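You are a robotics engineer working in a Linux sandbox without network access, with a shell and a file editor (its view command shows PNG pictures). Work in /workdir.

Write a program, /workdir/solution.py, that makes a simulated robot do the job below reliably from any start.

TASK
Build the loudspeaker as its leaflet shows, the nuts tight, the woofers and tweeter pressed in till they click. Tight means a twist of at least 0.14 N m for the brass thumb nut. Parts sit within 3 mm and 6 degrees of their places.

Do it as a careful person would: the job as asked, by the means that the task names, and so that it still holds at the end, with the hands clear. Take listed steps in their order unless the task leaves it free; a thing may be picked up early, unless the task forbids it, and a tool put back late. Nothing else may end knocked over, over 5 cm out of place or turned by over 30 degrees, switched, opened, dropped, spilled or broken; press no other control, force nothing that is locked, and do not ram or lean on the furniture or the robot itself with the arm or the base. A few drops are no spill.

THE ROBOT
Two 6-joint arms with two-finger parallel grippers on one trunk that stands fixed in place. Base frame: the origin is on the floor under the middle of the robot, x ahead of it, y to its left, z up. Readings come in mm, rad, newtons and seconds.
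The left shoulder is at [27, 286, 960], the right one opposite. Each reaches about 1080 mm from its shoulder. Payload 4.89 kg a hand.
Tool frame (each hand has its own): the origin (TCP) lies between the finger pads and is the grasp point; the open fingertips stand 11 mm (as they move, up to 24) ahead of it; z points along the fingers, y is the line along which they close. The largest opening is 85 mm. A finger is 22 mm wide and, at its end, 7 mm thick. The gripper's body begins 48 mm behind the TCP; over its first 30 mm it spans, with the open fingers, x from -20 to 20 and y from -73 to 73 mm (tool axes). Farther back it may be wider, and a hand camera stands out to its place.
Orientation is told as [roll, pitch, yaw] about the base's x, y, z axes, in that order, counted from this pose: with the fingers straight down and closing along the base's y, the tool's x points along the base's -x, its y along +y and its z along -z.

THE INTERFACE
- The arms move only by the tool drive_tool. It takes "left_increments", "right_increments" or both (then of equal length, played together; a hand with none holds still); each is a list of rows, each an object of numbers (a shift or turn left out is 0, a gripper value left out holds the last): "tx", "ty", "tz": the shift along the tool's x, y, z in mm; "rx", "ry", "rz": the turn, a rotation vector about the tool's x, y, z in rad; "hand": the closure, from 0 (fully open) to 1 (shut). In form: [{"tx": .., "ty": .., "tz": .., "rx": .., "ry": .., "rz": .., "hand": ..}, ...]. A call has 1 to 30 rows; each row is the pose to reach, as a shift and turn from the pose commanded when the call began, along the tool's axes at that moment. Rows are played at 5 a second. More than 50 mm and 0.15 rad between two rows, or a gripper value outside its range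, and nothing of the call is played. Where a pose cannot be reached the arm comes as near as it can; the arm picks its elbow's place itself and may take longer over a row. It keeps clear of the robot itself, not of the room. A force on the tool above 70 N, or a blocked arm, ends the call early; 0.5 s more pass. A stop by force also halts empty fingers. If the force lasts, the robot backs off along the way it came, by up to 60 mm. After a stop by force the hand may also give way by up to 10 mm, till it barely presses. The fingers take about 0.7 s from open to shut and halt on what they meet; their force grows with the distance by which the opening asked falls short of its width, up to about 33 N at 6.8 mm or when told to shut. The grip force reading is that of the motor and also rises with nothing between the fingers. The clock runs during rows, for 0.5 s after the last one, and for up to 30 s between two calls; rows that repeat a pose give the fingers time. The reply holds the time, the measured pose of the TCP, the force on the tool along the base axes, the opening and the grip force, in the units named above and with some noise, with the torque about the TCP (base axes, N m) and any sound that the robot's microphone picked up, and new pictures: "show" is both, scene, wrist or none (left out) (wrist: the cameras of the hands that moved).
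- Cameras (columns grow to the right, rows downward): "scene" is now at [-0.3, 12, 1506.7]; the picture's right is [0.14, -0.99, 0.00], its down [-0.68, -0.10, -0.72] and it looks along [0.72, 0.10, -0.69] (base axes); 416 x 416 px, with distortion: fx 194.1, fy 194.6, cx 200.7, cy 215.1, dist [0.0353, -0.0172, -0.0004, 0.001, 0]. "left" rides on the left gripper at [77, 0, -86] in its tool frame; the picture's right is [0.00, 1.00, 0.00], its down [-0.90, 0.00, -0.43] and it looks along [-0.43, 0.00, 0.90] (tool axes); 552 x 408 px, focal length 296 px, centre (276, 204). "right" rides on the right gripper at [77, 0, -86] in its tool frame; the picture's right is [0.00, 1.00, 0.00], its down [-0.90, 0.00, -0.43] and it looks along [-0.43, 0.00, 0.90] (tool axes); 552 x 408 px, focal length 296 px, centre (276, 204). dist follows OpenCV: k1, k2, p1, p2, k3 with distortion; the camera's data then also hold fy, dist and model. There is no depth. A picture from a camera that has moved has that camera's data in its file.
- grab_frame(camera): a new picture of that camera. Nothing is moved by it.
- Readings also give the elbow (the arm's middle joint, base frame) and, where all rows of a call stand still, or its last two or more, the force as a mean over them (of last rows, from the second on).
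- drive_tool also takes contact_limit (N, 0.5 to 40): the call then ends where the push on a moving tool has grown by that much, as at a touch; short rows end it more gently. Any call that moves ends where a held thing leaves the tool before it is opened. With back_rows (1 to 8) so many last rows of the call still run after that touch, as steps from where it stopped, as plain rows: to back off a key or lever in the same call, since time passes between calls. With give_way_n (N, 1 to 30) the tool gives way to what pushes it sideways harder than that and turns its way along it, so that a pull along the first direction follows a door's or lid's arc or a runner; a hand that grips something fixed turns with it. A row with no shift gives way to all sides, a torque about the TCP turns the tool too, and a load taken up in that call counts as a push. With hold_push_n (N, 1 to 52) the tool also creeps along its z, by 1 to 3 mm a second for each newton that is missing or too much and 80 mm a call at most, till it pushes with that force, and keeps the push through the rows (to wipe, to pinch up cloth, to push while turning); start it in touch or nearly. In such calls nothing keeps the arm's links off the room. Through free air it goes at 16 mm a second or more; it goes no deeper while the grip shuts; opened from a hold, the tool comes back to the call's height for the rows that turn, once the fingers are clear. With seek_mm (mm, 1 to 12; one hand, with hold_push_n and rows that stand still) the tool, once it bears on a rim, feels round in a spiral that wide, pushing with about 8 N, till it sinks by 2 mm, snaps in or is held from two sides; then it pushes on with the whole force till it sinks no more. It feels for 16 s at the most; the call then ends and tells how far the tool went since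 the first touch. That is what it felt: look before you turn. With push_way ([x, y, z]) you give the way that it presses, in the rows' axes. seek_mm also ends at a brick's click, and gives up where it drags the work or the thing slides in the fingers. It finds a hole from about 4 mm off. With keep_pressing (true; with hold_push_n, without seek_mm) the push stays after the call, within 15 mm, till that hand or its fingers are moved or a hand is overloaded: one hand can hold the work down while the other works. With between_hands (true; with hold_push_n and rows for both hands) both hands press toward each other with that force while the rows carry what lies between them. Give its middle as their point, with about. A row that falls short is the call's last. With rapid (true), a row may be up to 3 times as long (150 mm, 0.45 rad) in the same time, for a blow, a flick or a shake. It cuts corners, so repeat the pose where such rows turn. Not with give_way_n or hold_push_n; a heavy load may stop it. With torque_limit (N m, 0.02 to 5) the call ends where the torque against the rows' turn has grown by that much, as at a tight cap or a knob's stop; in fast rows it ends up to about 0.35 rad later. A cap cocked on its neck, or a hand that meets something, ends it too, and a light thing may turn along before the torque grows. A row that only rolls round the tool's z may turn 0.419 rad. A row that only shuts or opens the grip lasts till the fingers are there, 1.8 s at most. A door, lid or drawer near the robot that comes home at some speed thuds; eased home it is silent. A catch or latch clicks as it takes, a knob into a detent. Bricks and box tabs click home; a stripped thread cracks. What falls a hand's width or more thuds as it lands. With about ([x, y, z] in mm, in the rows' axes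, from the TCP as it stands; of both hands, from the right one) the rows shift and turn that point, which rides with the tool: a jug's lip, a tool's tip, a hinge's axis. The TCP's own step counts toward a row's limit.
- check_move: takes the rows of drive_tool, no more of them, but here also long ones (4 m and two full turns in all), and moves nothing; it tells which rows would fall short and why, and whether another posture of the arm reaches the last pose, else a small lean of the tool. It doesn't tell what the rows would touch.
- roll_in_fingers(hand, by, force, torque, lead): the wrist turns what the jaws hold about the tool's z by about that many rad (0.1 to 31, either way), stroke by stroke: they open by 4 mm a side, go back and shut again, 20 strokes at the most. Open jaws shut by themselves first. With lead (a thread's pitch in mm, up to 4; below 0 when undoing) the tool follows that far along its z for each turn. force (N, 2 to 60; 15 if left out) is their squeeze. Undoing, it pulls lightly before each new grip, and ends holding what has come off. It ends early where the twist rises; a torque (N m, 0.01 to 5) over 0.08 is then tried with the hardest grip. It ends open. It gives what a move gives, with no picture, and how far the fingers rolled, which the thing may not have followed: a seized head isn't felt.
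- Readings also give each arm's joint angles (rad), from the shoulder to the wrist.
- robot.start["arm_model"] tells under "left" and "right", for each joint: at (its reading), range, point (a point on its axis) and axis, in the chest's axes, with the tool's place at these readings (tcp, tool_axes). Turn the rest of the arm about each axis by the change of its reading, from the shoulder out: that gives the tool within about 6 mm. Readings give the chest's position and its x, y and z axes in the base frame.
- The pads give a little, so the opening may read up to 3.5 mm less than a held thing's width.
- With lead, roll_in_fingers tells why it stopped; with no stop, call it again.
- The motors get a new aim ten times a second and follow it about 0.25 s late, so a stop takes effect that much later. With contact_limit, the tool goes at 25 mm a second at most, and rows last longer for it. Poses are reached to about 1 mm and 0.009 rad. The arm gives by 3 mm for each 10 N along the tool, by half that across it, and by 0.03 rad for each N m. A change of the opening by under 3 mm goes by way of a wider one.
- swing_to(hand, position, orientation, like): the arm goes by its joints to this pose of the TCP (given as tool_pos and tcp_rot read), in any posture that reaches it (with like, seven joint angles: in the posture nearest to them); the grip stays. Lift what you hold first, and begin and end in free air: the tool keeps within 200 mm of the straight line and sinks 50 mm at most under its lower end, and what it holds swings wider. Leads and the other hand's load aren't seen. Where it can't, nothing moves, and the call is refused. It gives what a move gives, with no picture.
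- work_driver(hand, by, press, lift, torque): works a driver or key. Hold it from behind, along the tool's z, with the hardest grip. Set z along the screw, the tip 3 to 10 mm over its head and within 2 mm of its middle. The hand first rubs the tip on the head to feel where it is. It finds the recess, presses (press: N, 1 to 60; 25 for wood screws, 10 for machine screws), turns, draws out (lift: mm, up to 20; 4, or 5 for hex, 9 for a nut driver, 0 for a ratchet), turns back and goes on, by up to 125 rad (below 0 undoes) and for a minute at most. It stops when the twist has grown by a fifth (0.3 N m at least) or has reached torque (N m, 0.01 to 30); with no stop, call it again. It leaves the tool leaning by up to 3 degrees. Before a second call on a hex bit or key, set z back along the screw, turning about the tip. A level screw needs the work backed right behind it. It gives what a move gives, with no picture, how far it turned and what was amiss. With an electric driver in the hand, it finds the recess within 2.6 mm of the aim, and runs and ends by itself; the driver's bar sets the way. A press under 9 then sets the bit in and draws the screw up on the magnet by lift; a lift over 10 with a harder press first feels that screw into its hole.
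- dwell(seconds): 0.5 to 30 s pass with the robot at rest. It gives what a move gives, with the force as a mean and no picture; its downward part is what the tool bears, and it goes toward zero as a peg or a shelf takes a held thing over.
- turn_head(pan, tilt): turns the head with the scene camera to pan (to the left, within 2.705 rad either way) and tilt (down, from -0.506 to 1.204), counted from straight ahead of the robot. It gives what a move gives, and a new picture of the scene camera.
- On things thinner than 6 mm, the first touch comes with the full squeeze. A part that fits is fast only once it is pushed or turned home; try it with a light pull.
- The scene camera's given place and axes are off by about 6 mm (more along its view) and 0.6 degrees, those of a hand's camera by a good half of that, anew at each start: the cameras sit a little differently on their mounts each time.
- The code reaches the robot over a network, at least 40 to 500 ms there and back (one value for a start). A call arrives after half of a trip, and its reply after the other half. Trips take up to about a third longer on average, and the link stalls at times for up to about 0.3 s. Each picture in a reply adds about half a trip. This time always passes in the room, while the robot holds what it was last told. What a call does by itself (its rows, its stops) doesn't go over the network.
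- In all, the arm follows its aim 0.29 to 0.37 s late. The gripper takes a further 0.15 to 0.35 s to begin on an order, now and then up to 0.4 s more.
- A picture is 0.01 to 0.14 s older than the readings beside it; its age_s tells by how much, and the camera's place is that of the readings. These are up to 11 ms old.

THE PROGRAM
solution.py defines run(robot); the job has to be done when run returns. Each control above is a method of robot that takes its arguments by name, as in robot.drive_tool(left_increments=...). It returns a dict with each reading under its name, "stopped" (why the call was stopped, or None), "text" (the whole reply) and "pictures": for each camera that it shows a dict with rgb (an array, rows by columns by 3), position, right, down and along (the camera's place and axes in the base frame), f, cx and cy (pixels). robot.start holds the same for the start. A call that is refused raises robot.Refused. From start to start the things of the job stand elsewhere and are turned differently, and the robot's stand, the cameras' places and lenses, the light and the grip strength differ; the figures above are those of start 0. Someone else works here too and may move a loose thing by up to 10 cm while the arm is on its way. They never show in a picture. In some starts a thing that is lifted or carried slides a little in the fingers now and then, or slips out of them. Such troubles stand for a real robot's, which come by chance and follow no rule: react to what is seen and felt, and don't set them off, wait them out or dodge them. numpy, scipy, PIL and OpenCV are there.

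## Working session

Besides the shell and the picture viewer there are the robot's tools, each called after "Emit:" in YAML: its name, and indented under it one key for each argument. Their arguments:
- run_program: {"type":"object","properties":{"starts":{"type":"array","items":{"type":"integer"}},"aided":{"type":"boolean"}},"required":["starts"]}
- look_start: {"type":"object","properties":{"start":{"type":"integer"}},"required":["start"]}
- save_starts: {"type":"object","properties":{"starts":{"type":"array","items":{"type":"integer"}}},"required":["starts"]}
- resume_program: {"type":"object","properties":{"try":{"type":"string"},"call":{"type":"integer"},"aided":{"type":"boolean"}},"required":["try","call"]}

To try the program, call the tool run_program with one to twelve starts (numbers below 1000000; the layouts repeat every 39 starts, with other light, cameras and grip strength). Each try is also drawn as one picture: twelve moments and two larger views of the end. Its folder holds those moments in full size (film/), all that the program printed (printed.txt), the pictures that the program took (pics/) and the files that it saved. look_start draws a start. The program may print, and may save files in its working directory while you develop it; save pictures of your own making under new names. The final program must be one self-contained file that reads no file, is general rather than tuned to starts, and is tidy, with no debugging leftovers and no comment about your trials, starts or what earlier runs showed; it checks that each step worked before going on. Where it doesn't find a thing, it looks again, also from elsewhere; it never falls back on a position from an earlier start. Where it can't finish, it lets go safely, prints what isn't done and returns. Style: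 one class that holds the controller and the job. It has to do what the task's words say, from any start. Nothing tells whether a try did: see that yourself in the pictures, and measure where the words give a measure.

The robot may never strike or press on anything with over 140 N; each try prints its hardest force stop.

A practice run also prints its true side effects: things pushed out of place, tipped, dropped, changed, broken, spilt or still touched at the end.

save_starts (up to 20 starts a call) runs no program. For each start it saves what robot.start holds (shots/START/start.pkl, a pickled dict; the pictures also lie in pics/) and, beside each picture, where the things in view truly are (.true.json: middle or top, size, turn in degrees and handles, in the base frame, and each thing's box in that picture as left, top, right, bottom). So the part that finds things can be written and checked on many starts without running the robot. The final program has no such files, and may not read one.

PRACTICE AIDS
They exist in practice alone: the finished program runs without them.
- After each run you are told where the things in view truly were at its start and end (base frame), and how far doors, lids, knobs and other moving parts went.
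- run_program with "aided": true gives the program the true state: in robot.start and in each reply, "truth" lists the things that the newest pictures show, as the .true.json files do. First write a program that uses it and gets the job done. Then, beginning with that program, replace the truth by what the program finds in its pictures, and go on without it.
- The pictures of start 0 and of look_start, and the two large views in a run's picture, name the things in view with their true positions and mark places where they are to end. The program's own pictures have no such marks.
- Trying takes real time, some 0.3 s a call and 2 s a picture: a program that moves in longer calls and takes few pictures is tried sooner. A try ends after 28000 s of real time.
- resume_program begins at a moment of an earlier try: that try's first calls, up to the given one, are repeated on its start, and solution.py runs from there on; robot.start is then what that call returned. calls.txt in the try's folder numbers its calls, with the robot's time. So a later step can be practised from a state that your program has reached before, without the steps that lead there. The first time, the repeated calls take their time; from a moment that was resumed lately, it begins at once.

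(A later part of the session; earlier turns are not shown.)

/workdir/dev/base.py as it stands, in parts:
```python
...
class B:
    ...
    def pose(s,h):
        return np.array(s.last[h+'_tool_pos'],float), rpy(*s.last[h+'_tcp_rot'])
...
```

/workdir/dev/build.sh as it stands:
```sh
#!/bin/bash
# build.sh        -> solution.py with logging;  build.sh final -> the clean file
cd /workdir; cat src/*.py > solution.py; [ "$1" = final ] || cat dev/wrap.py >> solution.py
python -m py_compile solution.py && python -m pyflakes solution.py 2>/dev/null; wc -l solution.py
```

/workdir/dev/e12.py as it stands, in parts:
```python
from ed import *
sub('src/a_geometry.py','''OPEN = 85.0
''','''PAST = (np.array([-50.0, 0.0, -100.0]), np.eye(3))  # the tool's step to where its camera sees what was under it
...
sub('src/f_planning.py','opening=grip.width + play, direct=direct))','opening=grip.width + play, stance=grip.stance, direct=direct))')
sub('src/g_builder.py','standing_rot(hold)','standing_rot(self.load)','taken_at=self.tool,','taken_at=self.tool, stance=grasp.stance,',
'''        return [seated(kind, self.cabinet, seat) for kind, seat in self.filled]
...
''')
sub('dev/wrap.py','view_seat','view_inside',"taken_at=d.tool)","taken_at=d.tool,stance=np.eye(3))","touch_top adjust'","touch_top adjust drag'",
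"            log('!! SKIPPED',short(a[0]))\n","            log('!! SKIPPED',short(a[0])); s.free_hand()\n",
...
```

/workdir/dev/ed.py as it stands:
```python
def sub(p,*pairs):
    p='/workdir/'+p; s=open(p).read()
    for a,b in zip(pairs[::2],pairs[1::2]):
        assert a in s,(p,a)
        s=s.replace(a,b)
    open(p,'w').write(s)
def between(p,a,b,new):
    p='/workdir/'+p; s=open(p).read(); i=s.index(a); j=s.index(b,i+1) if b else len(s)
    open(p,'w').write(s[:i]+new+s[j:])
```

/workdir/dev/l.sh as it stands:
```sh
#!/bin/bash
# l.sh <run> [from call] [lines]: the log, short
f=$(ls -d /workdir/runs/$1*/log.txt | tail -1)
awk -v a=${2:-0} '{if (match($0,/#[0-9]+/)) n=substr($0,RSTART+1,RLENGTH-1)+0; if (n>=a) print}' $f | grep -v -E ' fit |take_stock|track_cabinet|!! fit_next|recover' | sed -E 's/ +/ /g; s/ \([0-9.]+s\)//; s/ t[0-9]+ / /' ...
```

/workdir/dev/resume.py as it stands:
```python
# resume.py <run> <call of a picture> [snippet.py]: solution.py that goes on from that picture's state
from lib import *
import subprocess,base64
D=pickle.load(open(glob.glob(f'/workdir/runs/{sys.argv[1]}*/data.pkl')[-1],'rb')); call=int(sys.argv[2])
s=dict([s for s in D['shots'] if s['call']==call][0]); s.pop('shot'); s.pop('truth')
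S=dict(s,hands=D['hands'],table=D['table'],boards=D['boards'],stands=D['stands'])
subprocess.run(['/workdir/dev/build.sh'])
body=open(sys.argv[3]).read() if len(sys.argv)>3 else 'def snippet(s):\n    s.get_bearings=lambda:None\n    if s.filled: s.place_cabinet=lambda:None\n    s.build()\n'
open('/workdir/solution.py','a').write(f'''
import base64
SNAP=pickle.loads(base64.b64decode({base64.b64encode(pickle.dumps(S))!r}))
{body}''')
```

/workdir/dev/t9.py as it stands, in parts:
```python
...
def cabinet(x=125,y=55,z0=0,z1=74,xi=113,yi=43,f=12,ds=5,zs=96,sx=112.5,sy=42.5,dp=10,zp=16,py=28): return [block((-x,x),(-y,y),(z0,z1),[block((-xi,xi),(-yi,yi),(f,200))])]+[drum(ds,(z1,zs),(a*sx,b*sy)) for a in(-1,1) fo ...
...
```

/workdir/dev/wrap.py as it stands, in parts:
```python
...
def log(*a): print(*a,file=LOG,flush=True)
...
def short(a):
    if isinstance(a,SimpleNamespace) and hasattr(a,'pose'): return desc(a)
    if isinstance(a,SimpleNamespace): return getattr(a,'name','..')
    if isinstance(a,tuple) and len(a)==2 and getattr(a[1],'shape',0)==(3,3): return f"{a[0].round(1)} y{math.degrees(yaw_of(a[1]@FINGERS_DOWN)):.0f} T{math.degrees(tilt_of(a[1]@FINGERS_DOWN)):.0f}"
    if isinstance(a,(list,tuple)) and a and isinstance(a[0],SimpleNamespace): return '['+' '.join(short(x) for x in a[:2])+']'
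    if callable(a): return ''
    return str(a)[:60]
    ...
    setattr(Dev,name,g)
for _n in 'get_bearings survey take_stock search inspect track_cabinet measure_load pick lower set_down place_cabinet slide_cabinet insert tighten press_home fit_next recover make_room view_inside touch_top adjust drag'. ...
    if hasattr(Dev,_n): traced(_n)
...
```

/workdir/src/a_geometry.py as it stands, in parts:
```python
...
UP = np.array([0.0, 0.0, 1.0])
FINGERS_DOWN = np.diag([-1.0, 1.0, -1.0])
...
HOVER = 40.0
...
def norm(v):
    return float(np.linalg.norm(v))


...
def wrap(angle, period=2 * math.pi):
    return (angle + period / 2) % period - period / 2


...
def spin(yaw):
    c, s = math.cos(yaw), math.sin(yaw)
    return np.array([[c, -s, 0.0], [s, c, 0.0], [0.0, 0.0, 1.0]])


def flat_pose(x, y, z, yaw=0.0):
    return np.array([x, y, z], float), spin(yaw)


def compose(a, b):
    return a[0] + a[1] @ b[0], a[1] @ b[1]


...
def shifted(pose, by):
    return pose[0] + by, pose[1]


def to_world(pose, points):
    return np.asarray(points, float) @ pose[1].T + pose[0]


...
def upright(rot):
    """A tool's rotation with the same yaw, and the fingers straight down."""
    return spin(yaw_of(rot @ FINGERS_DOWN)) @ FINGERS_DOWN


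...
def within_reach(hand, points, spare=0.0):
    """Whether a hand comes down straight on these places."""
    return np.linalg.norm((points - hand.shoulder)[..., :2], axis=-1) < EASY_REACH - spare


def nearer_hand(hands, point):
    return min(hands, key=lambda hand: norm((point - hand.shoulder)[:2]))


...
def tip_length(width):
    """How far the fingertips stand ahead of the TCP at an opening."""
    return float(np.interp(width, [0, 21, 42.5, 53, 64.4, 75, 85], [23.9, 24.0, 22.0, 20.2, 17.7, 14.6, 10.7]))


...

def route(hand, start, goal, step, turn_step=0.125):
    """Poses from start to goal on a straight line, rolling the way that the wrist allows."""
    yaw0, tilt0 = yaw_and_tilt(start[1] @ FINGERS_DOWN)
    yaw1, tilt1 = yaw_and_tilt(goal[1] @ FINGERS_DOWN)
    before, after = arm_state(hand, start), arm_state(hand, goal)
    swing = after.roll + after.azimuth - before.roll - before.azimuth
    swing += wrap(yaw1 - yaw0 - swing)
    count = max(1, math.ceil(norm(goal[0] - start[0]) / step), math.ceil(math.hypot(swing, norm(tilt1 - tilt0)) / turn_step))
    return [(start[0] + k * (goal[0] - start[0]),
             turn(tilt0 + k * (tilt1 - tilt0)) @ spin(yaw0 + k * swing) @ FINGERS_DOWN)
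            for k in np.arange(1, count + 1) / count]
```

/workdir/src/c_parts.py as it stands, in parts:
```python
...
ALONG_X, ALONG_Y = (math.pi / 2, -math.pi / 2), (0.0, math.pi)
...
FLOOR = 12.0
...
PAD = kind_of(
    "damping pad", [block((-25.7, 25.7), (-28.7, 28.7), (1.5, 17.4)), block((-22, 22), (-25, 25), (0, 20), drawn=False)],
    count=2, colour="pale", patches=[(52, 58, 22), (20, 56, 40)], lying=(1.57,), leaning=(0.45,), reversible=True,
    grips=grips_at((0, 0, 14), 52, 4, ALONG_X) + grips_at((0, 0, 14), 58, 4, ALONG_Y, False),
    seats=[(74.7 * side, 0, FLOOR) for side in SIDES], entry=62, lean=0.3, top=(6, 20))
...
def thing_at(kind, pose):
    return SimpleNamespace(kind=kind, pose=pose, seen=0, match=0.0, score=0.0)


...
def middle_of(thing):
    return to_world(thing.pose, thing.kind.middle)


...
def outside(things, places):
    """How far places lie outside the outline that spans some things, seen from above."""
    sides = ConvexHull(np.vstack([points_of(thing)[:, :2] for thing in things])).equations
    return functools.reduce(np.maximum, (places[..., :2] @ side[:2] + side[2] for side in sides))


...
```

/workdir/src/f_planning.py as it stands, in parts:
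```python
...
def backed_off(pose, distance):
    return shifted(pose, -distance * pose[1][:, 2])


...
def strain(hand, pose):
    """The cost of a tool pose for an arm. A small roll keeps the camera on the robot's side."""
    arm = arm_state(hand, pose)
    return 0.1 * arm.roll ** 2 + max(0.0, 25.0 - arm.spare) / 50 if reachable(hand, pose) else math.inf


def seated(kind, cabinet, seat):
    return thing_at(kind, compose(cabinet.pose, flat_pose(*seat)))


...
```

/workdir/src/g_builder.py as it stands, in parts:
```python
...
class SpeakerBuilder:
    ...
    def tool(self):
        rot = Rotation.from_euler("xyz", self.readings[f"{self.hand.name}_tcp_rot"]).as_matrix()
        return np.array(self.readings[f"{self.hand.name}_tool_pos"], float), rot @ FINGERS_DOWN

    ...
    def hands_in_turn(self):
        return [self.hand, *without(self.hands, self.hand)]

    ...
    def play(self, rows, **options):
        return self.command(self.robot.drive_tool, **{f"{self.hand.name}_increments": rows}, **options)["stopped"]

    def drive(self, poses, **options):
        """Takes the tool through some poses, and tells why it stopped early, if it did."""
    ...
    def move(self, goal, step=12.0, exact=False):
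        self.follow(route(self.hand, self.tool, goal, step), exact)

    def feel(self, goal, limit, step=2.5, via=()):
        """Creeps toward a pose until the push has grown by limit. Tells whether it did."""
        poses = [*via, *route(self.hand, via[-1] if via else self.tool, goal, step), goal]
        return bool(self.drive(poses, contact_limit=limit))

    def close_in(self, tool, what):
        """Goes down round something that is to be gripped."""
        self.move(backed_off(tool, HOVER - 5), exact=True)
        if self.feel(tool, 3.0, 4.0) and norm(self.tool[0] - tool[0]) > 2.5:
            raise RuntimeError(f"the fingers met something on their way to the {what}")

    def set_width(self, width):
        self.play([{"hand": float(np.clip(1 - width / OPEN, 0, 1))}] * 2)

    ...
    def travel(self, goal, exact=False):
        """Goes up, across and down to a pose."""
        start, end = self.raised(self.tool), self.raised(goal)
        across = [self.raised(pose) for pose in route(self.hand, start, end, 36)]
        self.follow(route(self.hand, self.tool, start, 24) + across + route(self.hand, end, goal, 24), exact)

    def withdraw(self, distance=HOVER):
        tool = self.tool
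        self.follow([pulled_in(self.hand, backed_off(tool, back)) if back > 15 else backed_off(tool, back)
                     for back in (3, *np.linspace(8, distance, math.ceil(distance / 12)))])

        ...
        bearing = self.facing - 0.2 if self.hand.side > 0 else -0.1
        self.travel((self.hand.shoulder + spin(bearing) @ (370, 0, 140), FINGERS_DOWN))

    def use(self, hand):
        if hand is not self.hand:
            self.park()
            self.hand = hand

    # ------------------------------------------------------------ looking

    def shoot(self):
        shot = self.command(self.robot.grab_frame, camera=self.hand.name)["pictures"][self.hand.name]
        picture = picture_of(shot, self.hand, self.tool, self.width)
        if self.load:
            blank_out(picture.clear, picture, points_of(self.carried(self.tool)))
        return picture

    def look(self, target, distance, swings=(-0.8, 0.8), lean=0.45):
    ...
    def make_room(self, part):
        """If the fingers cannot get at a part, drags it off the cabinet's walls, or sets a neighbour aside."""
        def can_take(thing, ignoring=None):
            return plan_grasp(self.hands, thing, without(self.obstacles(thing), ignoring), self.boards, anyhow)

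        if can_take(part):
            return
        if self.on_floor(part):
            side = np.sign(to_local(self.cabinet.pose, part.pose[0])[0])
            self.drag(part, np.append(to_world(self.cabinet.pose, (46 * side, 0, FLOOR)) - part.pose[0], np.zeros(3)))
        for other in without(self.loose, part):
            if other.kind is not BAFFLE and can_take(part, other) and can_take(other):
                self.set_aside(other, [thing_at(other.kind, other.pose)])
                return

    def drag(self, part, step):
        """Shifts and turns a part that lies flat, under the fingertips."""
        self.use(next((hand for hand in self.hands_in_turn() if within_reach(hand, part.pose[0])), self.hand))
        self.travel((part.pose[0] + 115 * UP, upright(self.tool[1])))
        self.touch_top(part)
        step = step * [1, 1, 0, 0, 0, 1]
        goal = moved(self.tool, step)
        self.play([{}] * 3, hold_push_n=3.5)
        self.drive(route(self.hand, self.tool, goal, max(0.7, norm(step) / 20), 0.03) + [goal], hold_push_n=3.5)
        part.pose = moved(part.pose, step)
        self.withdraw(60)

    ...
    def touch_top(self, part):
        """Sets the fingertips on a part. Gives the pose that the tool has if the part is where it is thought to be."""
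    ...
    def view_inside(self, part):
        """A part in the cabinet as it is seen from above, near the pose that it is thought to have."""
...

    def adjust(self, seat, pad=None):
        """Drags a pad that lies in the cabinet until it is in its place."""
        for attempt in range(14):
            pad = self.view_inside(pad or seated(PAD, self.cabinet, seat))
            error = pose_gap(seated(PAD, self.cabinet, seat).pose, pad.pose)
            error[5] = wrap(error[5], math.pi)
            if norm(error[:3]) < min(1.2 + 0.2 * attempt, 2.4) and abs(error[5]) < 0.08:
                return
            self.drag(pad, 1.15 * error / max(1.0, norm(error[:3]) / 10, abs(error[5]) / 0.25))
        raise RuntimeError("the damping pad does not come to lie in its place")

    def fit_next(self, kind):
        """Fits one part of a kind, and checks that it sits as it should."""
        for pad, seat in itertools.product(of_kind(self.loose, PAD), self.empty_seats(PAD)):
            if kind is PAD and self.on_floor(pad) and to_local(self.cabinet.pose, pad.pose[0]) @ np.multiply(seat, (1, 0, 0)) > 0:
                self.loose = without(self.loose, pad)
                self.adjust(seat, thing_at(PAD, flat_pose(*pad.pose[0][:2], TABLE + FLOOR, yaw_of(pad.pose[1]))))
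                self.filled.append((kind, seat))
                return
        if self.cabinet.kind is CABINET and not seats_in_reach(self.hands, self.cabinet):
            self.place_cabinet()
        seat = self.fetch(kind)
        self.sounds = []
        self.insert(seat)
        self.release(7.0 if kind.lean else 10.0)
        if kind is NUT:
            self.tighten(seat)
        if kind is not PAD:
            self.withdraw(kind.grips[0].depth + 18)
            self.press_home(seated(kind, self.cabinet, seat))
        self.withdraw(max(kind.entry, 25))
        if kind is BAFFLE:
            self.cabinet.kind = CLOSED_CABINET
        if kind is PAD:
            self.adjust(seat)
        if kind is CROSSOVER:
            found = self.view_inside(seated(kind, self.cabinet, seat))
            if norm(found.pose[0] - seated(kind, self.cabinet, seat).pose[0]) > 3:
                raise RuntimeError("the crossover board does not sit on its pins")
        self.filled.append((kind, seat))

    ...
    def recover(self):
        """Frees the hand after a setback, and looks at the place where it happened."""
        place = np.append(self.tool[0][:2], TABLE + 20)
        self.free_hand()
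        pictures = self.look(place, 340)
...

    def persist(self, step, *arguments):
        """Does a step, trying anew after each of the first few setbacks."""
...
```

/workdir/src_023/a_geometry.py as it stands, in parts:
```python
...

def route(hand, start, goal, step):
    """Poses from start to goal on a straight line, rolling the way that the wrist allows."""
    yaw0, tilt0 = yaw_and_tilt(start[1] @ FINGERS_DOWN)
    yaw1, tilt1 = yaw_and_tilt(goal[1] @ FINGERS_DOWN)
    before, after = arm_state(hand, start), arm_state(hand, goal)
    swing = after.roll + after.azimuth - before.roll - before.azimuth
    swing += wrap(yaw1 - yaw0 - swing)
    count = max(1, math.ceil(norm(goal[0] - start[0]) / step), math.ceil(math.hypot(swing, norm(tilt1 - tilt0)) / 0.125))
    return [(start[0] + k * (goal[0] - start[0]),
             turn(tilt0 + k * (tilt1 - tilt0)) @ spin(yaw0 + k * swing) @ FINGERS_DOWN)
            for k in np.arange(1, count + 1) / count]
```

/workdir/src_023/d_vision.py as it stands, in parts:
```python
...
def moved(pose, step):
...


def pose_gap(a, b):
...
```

Emit:
resume_program:
  try: "024_start90"
  call: 209
  aided: true

```text
start 90: the program ran to its end; ended at 735 s after 118 calls; force stops 0; side effects: none; picture: runs/028_start90/film.png
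truly, at the start (base frame, mm): speaker cabinet middle [898.0, -26.0, 788.0], turned 102.0 degrees; cabinet brace middle [700.0, 370.0, 778.0], turned -3.0 degrees; cabinet brace middle [693.0, 230.0, 778.0], turned -3.0 degrees; crossover board middle [691.0, -47.0, 752.0], turned 124.0 degrees; damping pad middle [788.0, 388.0, 758.0], turned 57.0 degrees; damping pad middle [771.0, 213.0, 758.0], turned -115.0 degrees; front baffle middle [896.0, 291.0, 764.0], turned -93.0 degrees; woofer middle [724.0, 65.0, 758.0], turned 123.0 degrees; woofer middle [885.0, -262.0, 766.0], turned 115.0 degrees; tweeter middle [691.0, -422.0, 761.0], turned 142.0 degrees; brass thumb nut middle [670.0, -269.0, 754.0], turned -48.0 degrees; brass thumb nut middle [701.0, -181.0, 750.0], turned -147.0 degrees; brass thumb nut middle [833.0, -350.0, 754.0], turned -82.0 degrees; brass thumb nut middle [841.0, -533.0, 746.0], turned 17.0 degrees; speaker parts board middle [816.0, -323.0, 744.0], turned -90.0 degrees
truly, at the end (base frame, mm): speaker cabinet middle [765.0, -25.0, 788.0], turned 102.0 degrees; cabinet brace middle [700.0, 370.0, 778.0], turned -3.0 degrees; cabinet brace middle [693.0, 230.0, 778.0], turned -3.0 degrees; crossover board middle [765.0, -26.0, 768.0], turned 103.0 degrees; damping pad middle [788.0, 388.0, 758.0], turned 57.0 degrees; damping pad middle [780.0, -99.0, 762.0], turned 107.0 degrees; front baffle middle [896.0, 291.0, 764.0], turned -93.0 degrees; woofer middle [673.0, -113.0, 758.0], turned 108.0 degrees; woofer middle [885.0, -262.0, 766.0], turned 115.0 degrees; brass thumb nut middle [670.0, -269.0, 754.0], turned -48.0 degrees; brass thumb nut middle [701.0, -181.0, 750.0], turned -147.0 degrees; brass thumb nut middle [833.0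, -350.0, 754.0], turned -82.0 degrees; speaker panel board middle [826.0, 294.0, 750.0], turned -93.0 degrees; speaker leaflet middle [1131.0, -24.0, 873.0], turned -95.0 degrees; speaker parts board middle [816.0, -323.0, 744.0], turned -90.0 degrees
```

```bash
cd /workdir; dev/l.sh 028 0 70 | cut -c1-110
```

```text
#215 fit_next damping pad
 #215 adjust (-74.7, 0, 12.0) dampi[772. -93.2 762. ] y110.9 T0.0 m0.00
 #218 view_inside -> dampi m0.71 off[ 6.9 8.2 -0. ] y8.5 vs truth ERR[ 8.6 -5.4 0. ] y-8.7 T0
 #218 drag dampi[771.2 -93.3 762. ] y110.8 T0.0 m0.71 [10.15 -5.4 0. -0. -0. -0.16]
 #223 touch_top -> proud 0.4
 #229 view_inside -> dampi m0.76 off[ 1. 2.2 -0. ] y5.1 vs truth ERR[ 1.7 -0.1 0. ] y-5.7 T0
 #229 drag dampi[778.3 -97.6 762. ] y107.5 T0.0 m0.76 [ 2.76 -0.58 0. -0. -0. -0.1 ]
 #234 touch_top -> proud 0.1
 #240 view_inside -> dampi m0.79 off[ 0.8 1.3 -0. ] y5.0 vs truth ERR[ 1.3 -0.4 0. ] y-4.5 T0
 #240 drag dampi[779.8 -97.8 762. ] y107.4 T0.0 m0.79 [ 1.7 -0.61 0. -0. -0. -0.1 ]
 #244 touch_top -> proud 0.1
 #250 view_inside -> dampi m0.76 off[ 0.7 0.9 -0. ] y4.5 vs truth ERR[1.2 0.2 0. ] y-4.5 T0
#250 drag dampi[781.2 -97.8 762. ] y102.5 T0.0 m0.00 [0. 2.5 0. 0. 0. 0.25]
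 #254 touch_top -> proud 0.1
#260 view_inside -> dampi m0.75 off[ 1. 1. -0.] y5.3 vs truth ERR[ 0.8 -1.2 0. ] y-5.6 T0
#260 drag dampi[779.7 -97.4 762. ] y107.7 T0.0 m0.75 [0. 2.5 0. 0. 0. 0.25]
 #264 touch_top -> proud 0.4
#270 view_inside -> dampi m0.69 off[ 3.4 1.3 -0. ] y6.8 vs truth ERR[ 1.8 -2.4 0. ] y-6.6 T0
#270 drag dampi[778.8 -95.3 762. ] y109.2 T0.0 m0.69 [0. 2.5 0. 0. 0. 0.25]
 #274 touch_top -> proud 0.2
#280 view_inside -> dampi m0.65 off[ 3.9 1.8 -0. ] y7.1 vs truth ERR[ 3.2 -3.5 0. ] y-6.5 T0
#280 drag dampi[778.6 -95.1 762. ] y109.5 T0.0 m0.65 [0. 2.5 0. 0. 0. 0.25]
 #284 touch_top -> proud 0.3
#290 view_inside -> dampi m0.59 off[ 3.7 2. -0. ] y7.3 vs truth ERR[ 2.7 -2.9 0. ] y-6.6 T0
#290 adjust (-74.7, 0, 12.0) dampi[778. -94.7 762. ] y109.7 T0.0 m0.59
 #293 view_inside -> dampi m0.59 off[ 3.3 2.9 -0. ] y7.5 vs truth ERR[ 3. -3.1 0. ] y-6.6 T0
 #293 drag dampi[777.4 -95.5 762. ] y109.9 T0.0 m0.59 [ 4.09 -3.01 0. -0. -0. -0.15]
 #297 touch_top -> proud 0.2
 #307 view_inside -> dampi m0.76 off[ 2.7 2.3 -0. ] y6.2 vs truth ERR[ 3.1 -1.5 0. ] y-5.6 T0
 #307 drag dampi[778.3 -96.3 762. ] y108.6 T0.0 m0.76 [ 3.2 -2.45 0. -0. -0. -0.12]
 #311 touch_top -> proud 0.4
 #317 view_inside -> dampi m0.74 off[-0.1 1.7 -0. ] y4.6 vs truth ERR[0.7 0.9 0. ] y-4.7 T0
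 #317 drag dampi[779. -98.6 762. ] y107.0 T0.0 m0.74 [ 1.86 0.58 0. -0. -0. -0.09]
 #321 touch_top -> proud 0.2
 #327 view_inside -> dampi m0.78 off[-0.2 1.3 -0. ] y4.0 vs truth ERR[1. 1.2 0. ] y-4.6 T0
END calls 327 t 734.5 real 305 cpu 16
```

```bash
cd /workdir/dev; cat > s4.py <<'E'
def snippet(s):
    s.loose=[t for t in s.loose if t.kind is not PAD or outside([s.cabinet],middle_of(t))>0]
    pad=thing_at(PAD,flat_pose(771.6,-93.2,752,math.radians(110.7)))
    s.travel((pad.pose[0]+140*UP,s.cabinet.pose[1]@spin(math.pi if s.cabinet.pose[1][0,0]<0 else 0)@spin(-math.pi/2*np.sign(s.cabinet.pose[1][1,0]*s.cabinet.pose[1][0,0]))@FINGERS_DOWN))
    pad=s.view_inside(pad)
    for opening,force,sw in ((24,3.5,-.25),(34,3.5,-.25),(34,3.5,.25),(34,8,-.25)):
        PAD.top=(opening,20)
        s.travel((pad.pose[0]+115*UP,upright(s.tool[1]))); s.touch_top(pad); goal=moved(s.tool,np.array([0,0,0,0,0,sw])); s.play([{}]*3,hold_push_n=force)
        s.drive(route(s.hand,s.tool,goal,.7,.03)+[goal],hold_push_n=force); s.withdraw(60); pad.pose=moved(pad.pose,np.array([0,0,0,0,0,sw/2])); pad=s.view_inside(pad); log('TOOL',short(s.tool))
E
timeout 200 python resume.py 024_start90 209 s4.py
```

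```text
1837 solution.py
```

Emit:
resume_program:
  try: "024_start90"
  call: 209

```text
start 90: the program ran to its end; ended at 574 s after 46 calls; force stops 0; side effects: none; picture: runs/029_start90/film.png
truly, at the start (base frame, mm): speaker cabinet middle [898.0, -26.0, 788.0], turned 102.0 degrees; cabinet brace middle [700.0, 370.0, 778.0], turned -3.0 degrees; cabinet brace middle [693.0, 230.0, 778.0], turned -3.0 degrees; crossover board middle [691.0, -47.0, 752.0], turned 124.0 degrees; damping pad middle [788.0, 388.0, 758.0], turned 57.0 degrees; damping pad middle [771.0, 213.0, 758.0], turned -115.0 degrees; front baffle middle [896.0, 291.0, 764.0], turned -93.0 degrees; woofer middle [724.0, 65.0, 758.0], turned 123.0 degrees; woofer middle [885.0, -262.0, 766.0], turned 115.0 degrees; tweeter middle [691.0, -422.0, 761.0], turned 142.0 degrees; brass thumb nut middle [670.0, -269.0, 754.0], turned -48.0 degrees; brass thumb nut middle [701.0, -181.0, 750.0], turned -147.0 degrees; brass thumb nut middle [833.0, -350.0, 754.0], turned -82.0 degrees; brass thumb nut middle [841.0, -533.0, 746.0], turned 17.0 degrees; speaker parts board middle [816.0, -323.0, 744.0], turned -90.0 degrees
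truly, at the end (base frame, mm): speaker cabinet middle [763.0, -26.0, 788.0], turned 102.0 degrees; cabinet brace middle [700.0, 370.0, 778.0], turned -3.0 degrees; cabinet brace middle [693.0, 230.0, 778.0], turned -3.0 degrees; crossover board middle [762.0, -27.0, 768.0], turned 102.0 degrees; damping pad middle [788.0, 388.0, 758.0], turned 57.0 degrees; damping pad middle [771.0, -95.0, 762.0], turned 108.0 degrees; front baffle middle [896.0, 291.0, 764.0], turned -93.0 degrees; woofer middle [673.0, -113.0, 758.0], turned 108.0 degrees; woofer middle [885.0, -262.0, 766.0], turned 115.0 degrees; brass thumb nut middle [701.0, -181.0, 750.0], turned -147.0 degrees; brass thumb nut middle [833.0, -350.0, 754.0], turned -82.0 degrees; speaker leaflet middle [1131.0, -24.0, 873.0], turned -95.0 degrees; speaker parts board middle [816.0, -323.0, 744.0], turned -90.0 degrees; speaker panel board middle [826.0, 294.0, 750.0], turned -93.0 degrees
```

```bash
cd /workdir; dev/l.sh 029 0 70 | cut -c1-110
```

```text
#214 view_inside -> dampi m0.67 off[ 6.7 7.7 -0. ] y8.6 vs truth
#219 touch_top -> proud 0.3
#225 view_inside -> dampi m0.69 off[ 6.6 7.6 -0. ] y8.8 vs truth
TOOL [814.4 -25.5 930.3] y-2 T0
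#229 touch_top -> proud 0.2
#235 view_inside -> dampi m0.72 off[ 6.5 7.6 -0. ] y8.0 vs truth
TOOL [813.7 -37.4 930.9] y-16 T0
#239 touch_top -> proud 1.4
#245 view_inside -> dampi m0.65 off[ 6.2 8.4 -0. ] y9.5 vs truth
TOOL [813.9 -27. 928.6] y-2 T0
#249 touch_top -> proud 0.4
#255 view_inside -> dampi m0.79 off[ 5.4 6.1 -0. ] y7.0 vs truth
TOOL [811.9 -40.3 930. ] y-16 T0
END calls 255 t 573.6 real 101 cpu 2
```

```bash
cd /workdir; grep -h 'view_seat -> dampi' runs/023*/log.txt | sed -E 's/.*\] y(\S+) vs.*/\1/' | tr -d - | sort -n | tail -8 | paste -sd' '
cd dev; python - <<'E'
from ed import *
sub('src/g_builder.py','''        self.use(next((hand for hand in self.hands_in_turn() if within_reach(hand, part.pose[0])), self.hand))
        self.travel((part.pose[0] + 115 * UP, upright(self.tool[1])))
        self.touch_top(part)
        step = step * [1, 1, 0, 0, 0, 1]
        goal = moved(self.tool, step)
        self.play([{}] * 3, hold_push_n=3.5)
        self.drive(route(self.hand, self.tool, goal, max(0.7, norm(step) / 20), 0.03) + [goal], hold_push_n=3.5)
        part.pose = moved(part.pose, step)
''','''        self.use_for(part.pose[0])
        self.travel((part.pose[0] + 115 * UP, upright(self.tool[1])))
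        self.touch_top(part)
        goal = shifted(self.tool, shift * [1, 1, 0])
        self.play([{}] * 3, hold_push_n=3.5)
        self.drive(route(self.hand, self.tool, goal, max(0.7, norm(shift) / 20)) + [goal], hold_push_n=3.5)
        part.pose = shifted(part.pose, shift * [1, 1, 0])
''','def drag(self, part, step):','def drag(self, part, shift):','Shifts and turns a part that lies flat','Shifts a part that lies flat',
'np.append(to_world(self.cabinet.pose, (46 * side, 0, FLOOR)) - part.pose[0], np.zeros(3))','to_world(self.cabinet.pose, (46 * side, 0, FLOOR)) - part.pose[0]',
'''    # ------------------------------------------------------------ looking
''','''    def use_for(self, place):
        """Changes hands if the one in use does not reach a place."""
        if not within_reach(self.hand, place):
            self.use(nearer_hand(self.hands, place))

    # ------------------------------------------------------------ looking
''')
sub('src/a_geometry.py','def route(hand, start, goal, step, turn_step=0.125):','def route(hand, start, goal, step):','/ turn_step))','/ 0.125))')
between('src/g_builder.py','    def adjust','    def fit_next','''    def square(self, pad, side):
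        """Pushes a pad that lies askew against the cabinet's end wall, which turns it straight."""
        self.use_for(pad.pose[0])
        starts = [compose(self.cabinet.pose, (np.array([28 * side, 0, FLOOR + 9 + tip_length(0)]), spin(yaw) @ FINGERS_DOWN))
                  for yaw in ALONG_Y]
        start = min(starts, key=lambda tool: strain(self.hand, tool))
        self.set_width(0)
        self.travel(backed_off(start, HOVER))
        self.close_in(start, "damping pad")
        self.feel(shifted(start, self.cabinet.pose[1] @ (24 * side, 0, 0)), 1.5, 1.5)
        self.move(start)
        self.withdraw(60)
        pad.pose = compose(self.cabinet.pose, flat_pose(87 * side, 0, FLOOR))

    def adjust(self, seat, pad=None):
        """Brings a pad that lies in the cabinet to its place."""
        for attempt in range(12):
            pad = self.view_inside(pad or seated(PAD, self.cabinet, seat))
            error = pose_gap(seated(PAD, self.cabinet, seat).pose, pad.pose)
            askew = abs(wrap(error[5], math.pi)) > 0.075
            if askew and norm(error[:3]) < 5:
                self.square(pad, np.sign(seat[0]))
            elif norm(error[:3]) > min(1.2 + 0.2 * attempt, 2.4):
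                self.drag(pad, 1.15 * error[:3])
            else:
                return
        raise RuntimeError("the damping pad does not come to lie in its place")

''')
sub('dev/wrap.py','adjust drag','adjust drag square')
E
cat > s4.py <<'E'
def snippet(s):
    s.loose=[t for t in s.loose if t.kind is not PAD or outside([s.cabinet],middle_of(t))>0]
    s.recover()
    s.persist(s.fit_next,PAD)
E
timeout 200 python resume.py 024_start90 209 s4.py
```

```text
0.6 0.6 0.6 0.6 0.6 0.6 0.7 0.7
1858 solution.py
```

Emit:
resume_program:
  try: "024_start90"
  call: 209

```text
start 90: the program ran to its end; ended at 608 s after 51 calls; force stops 0; side effects: none; picture: runs/030_start90/film.png
truly, at the start (base frame, mm): speaker cabinet middle [898.0, -26.0, 788.0], turned 102.0 degrees; cabinet brace middle [700.0, 370.0, 778.0], turned -3.0 degrees; cabinet brace middle [693.0, 230.0, 778.0], turned -3.0 degrees; crossover board middle [691.0, -47.0, 752.0], turned 124.0 degrees; damping pad middle [788.0, 388.0, 758.0], turned 57.0 degrees; damping pad middle [771.0, 213.0, 758.0], turned -115.0 degrees; front baffle middle [896.0, 291.0, 764.0], turned -93.0 degrees; woofer middle [724.0, 65.0, 758.0], turned 123.0 degrees; woofer middle [885.0, -262.0, 766.0], turned 115.0 degrees; tweeter middle [691.0, -422.0, 761.0], turned 142.0 degrees; brass thumb nut middle [670.0, -269.0, 754.0], turned -48.0 degrees; brass thumb nut middle [701.0, -181.0, 750.0], turned -147.0 degrees; brass thumb nut middle [833.0, -350.0, 754.0], turned -82.0 degrees; brass thumb nut middle [841.0, -533.0, 746.0], turned 17.0 degrees; speaker parts board middle [816.0, -323.0, 744.0], turned -90.0 degrees
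truly, at the end (base frame, mm): speaker cabinet middle [765.0, -25.0, 788.0], turned 102.0 degrees; cabinet brace middle [700.0, 370.0, 778.0], turned -3.0 degrees; cabinet brace middle [693.0, 230.0, 778.0], turned -3.0 degrees; crossover board middle [764.0, -26.0, 768.0], turned 103.0 degrees; damping pad middle [788.0, 388.0, 758.0], turned 57.0 degrees; damping pad middle [781.0, -98.0, 762.0], turned 102.0 degrees; front baffle middle [896.0, 291.0, 764.0], turned -93.0 degrees; woofer middle [673.0, -113.0, 758.0], turned 108.0 degrees; woofer middle [885.0, -262.0, 766.0], turned 115.0 degrees; speaker panel board middle [826.0, 294.0, 750.0], turned -93.0 degrees; speaker leaflet middle [1131.0, -24.0, 873.0], turned -95.0 degrees; speaker parts board middle [816.0, -323.0, 744.0], turned -90.0 degrees
```

```bash
cd /workdir; dev/l.sh 030 0 70 | cut -c1-110
```

```text
#215 fit_next damping pad
 #215 adjust (-74.7, 0, 12.0) dampi[772.1 -93.1 762. ] y110.9 T0.0 m0.00
 #218 view_inside -> dampi m0.72 off[ 6.9 8.1 -0. ] y8.4 vs truth
 #218 drag dampi[771.7 -93.5 762. ] y110.8 T0.0 m0.72 [10.84 -5.7 0. ]
 #224 touch_top -> proud 0.2
 #230 view_inside -> dampi m0.74 off[-1.1 -0.4 -0. ] y9.0 vs truth
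 #230 square dampi[781.5 -99.2 762. ] y111.3 T0.0 m0.74 -1.0
 #240 view_inside -> dampi m0.66 off[-12.2 1.5 -0. ] y-0.2 vs truth
 #240 drag dampi[ 781.8 -110.6 762. ] y102.1 T0.0 m0.66 [-1.32 14.03 0. ]
 #244 touch_top -> proud 0.2
 #250 view_inside -> dampi m0.64 off[ 1.7 -0.8 -0. ] y-0.0 vs truth
 #250 drag dampi[781.3 -96.8 762. ] y102.4 T0.0 m0.64 [-0.44 -2.14 0. ]
 #254 touch_top -> proud 0.3
 #260 view_inside -> dampi m0.70 off[ 0.1 0.1 -0. ] y-0.3 vs truth
END calls 260 t 607.7 real 141 cpu 20
```

```bash
cd /workdir; ls; cat dev/build.sh; wc -l src/*; ls dev
```

```text
__pycache__
dev
pics
runs
shots
solution.py
src
src_023
start0
v
#!/bin/bash
# build.sh        -> solution.py with logging;  build.sh final -> the clean file
cd /workdir; cat src/*.py > solution.py; [ "$1" = final ] || cat dev/wrap.py >> solution.py
python -m py_compile solution.py && python -m pyflakes solution.py 2>/dev/null; wc -l solution.py
  198 src/a_geometry.py
  111 src/b_solids.py
  173 src/c_parts.py
  181 src/d_vision.py
  191 src/e_finding.py
  190 src/f_planning.py
  682 src/g_builder.py
 1726 total
ba.py
base.py
build.sh
cal.pk
collect.py
data.py
drops.py
e1.py
e10.py
e11.py
e12.py
e2.py
e3.py
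e4.py
e5.py
e6.py
e7.py
e8.py
e9.py
ed.py
l.sh
lib.py
lib0.py
mont.py
odd.py
rect.py
resume.py
s1.py
s2.py
s3.py
s4.py
shapes0.py
show.py
t1.py
t10.py
t11.py
t12.py
t13.py
t2.py
t20.py
t21.py
t22.py
t23.py
t24.py
t25.py
t26.py
t27.py
t28.py
t29.py
t3.py
t30.py
t31.py
t32.py
t33.py
t34.py
t4.py
t5.py
t6.py
t7.py
t8.py
t9.py
tab.py
top.py
wrap.py
x.py
```

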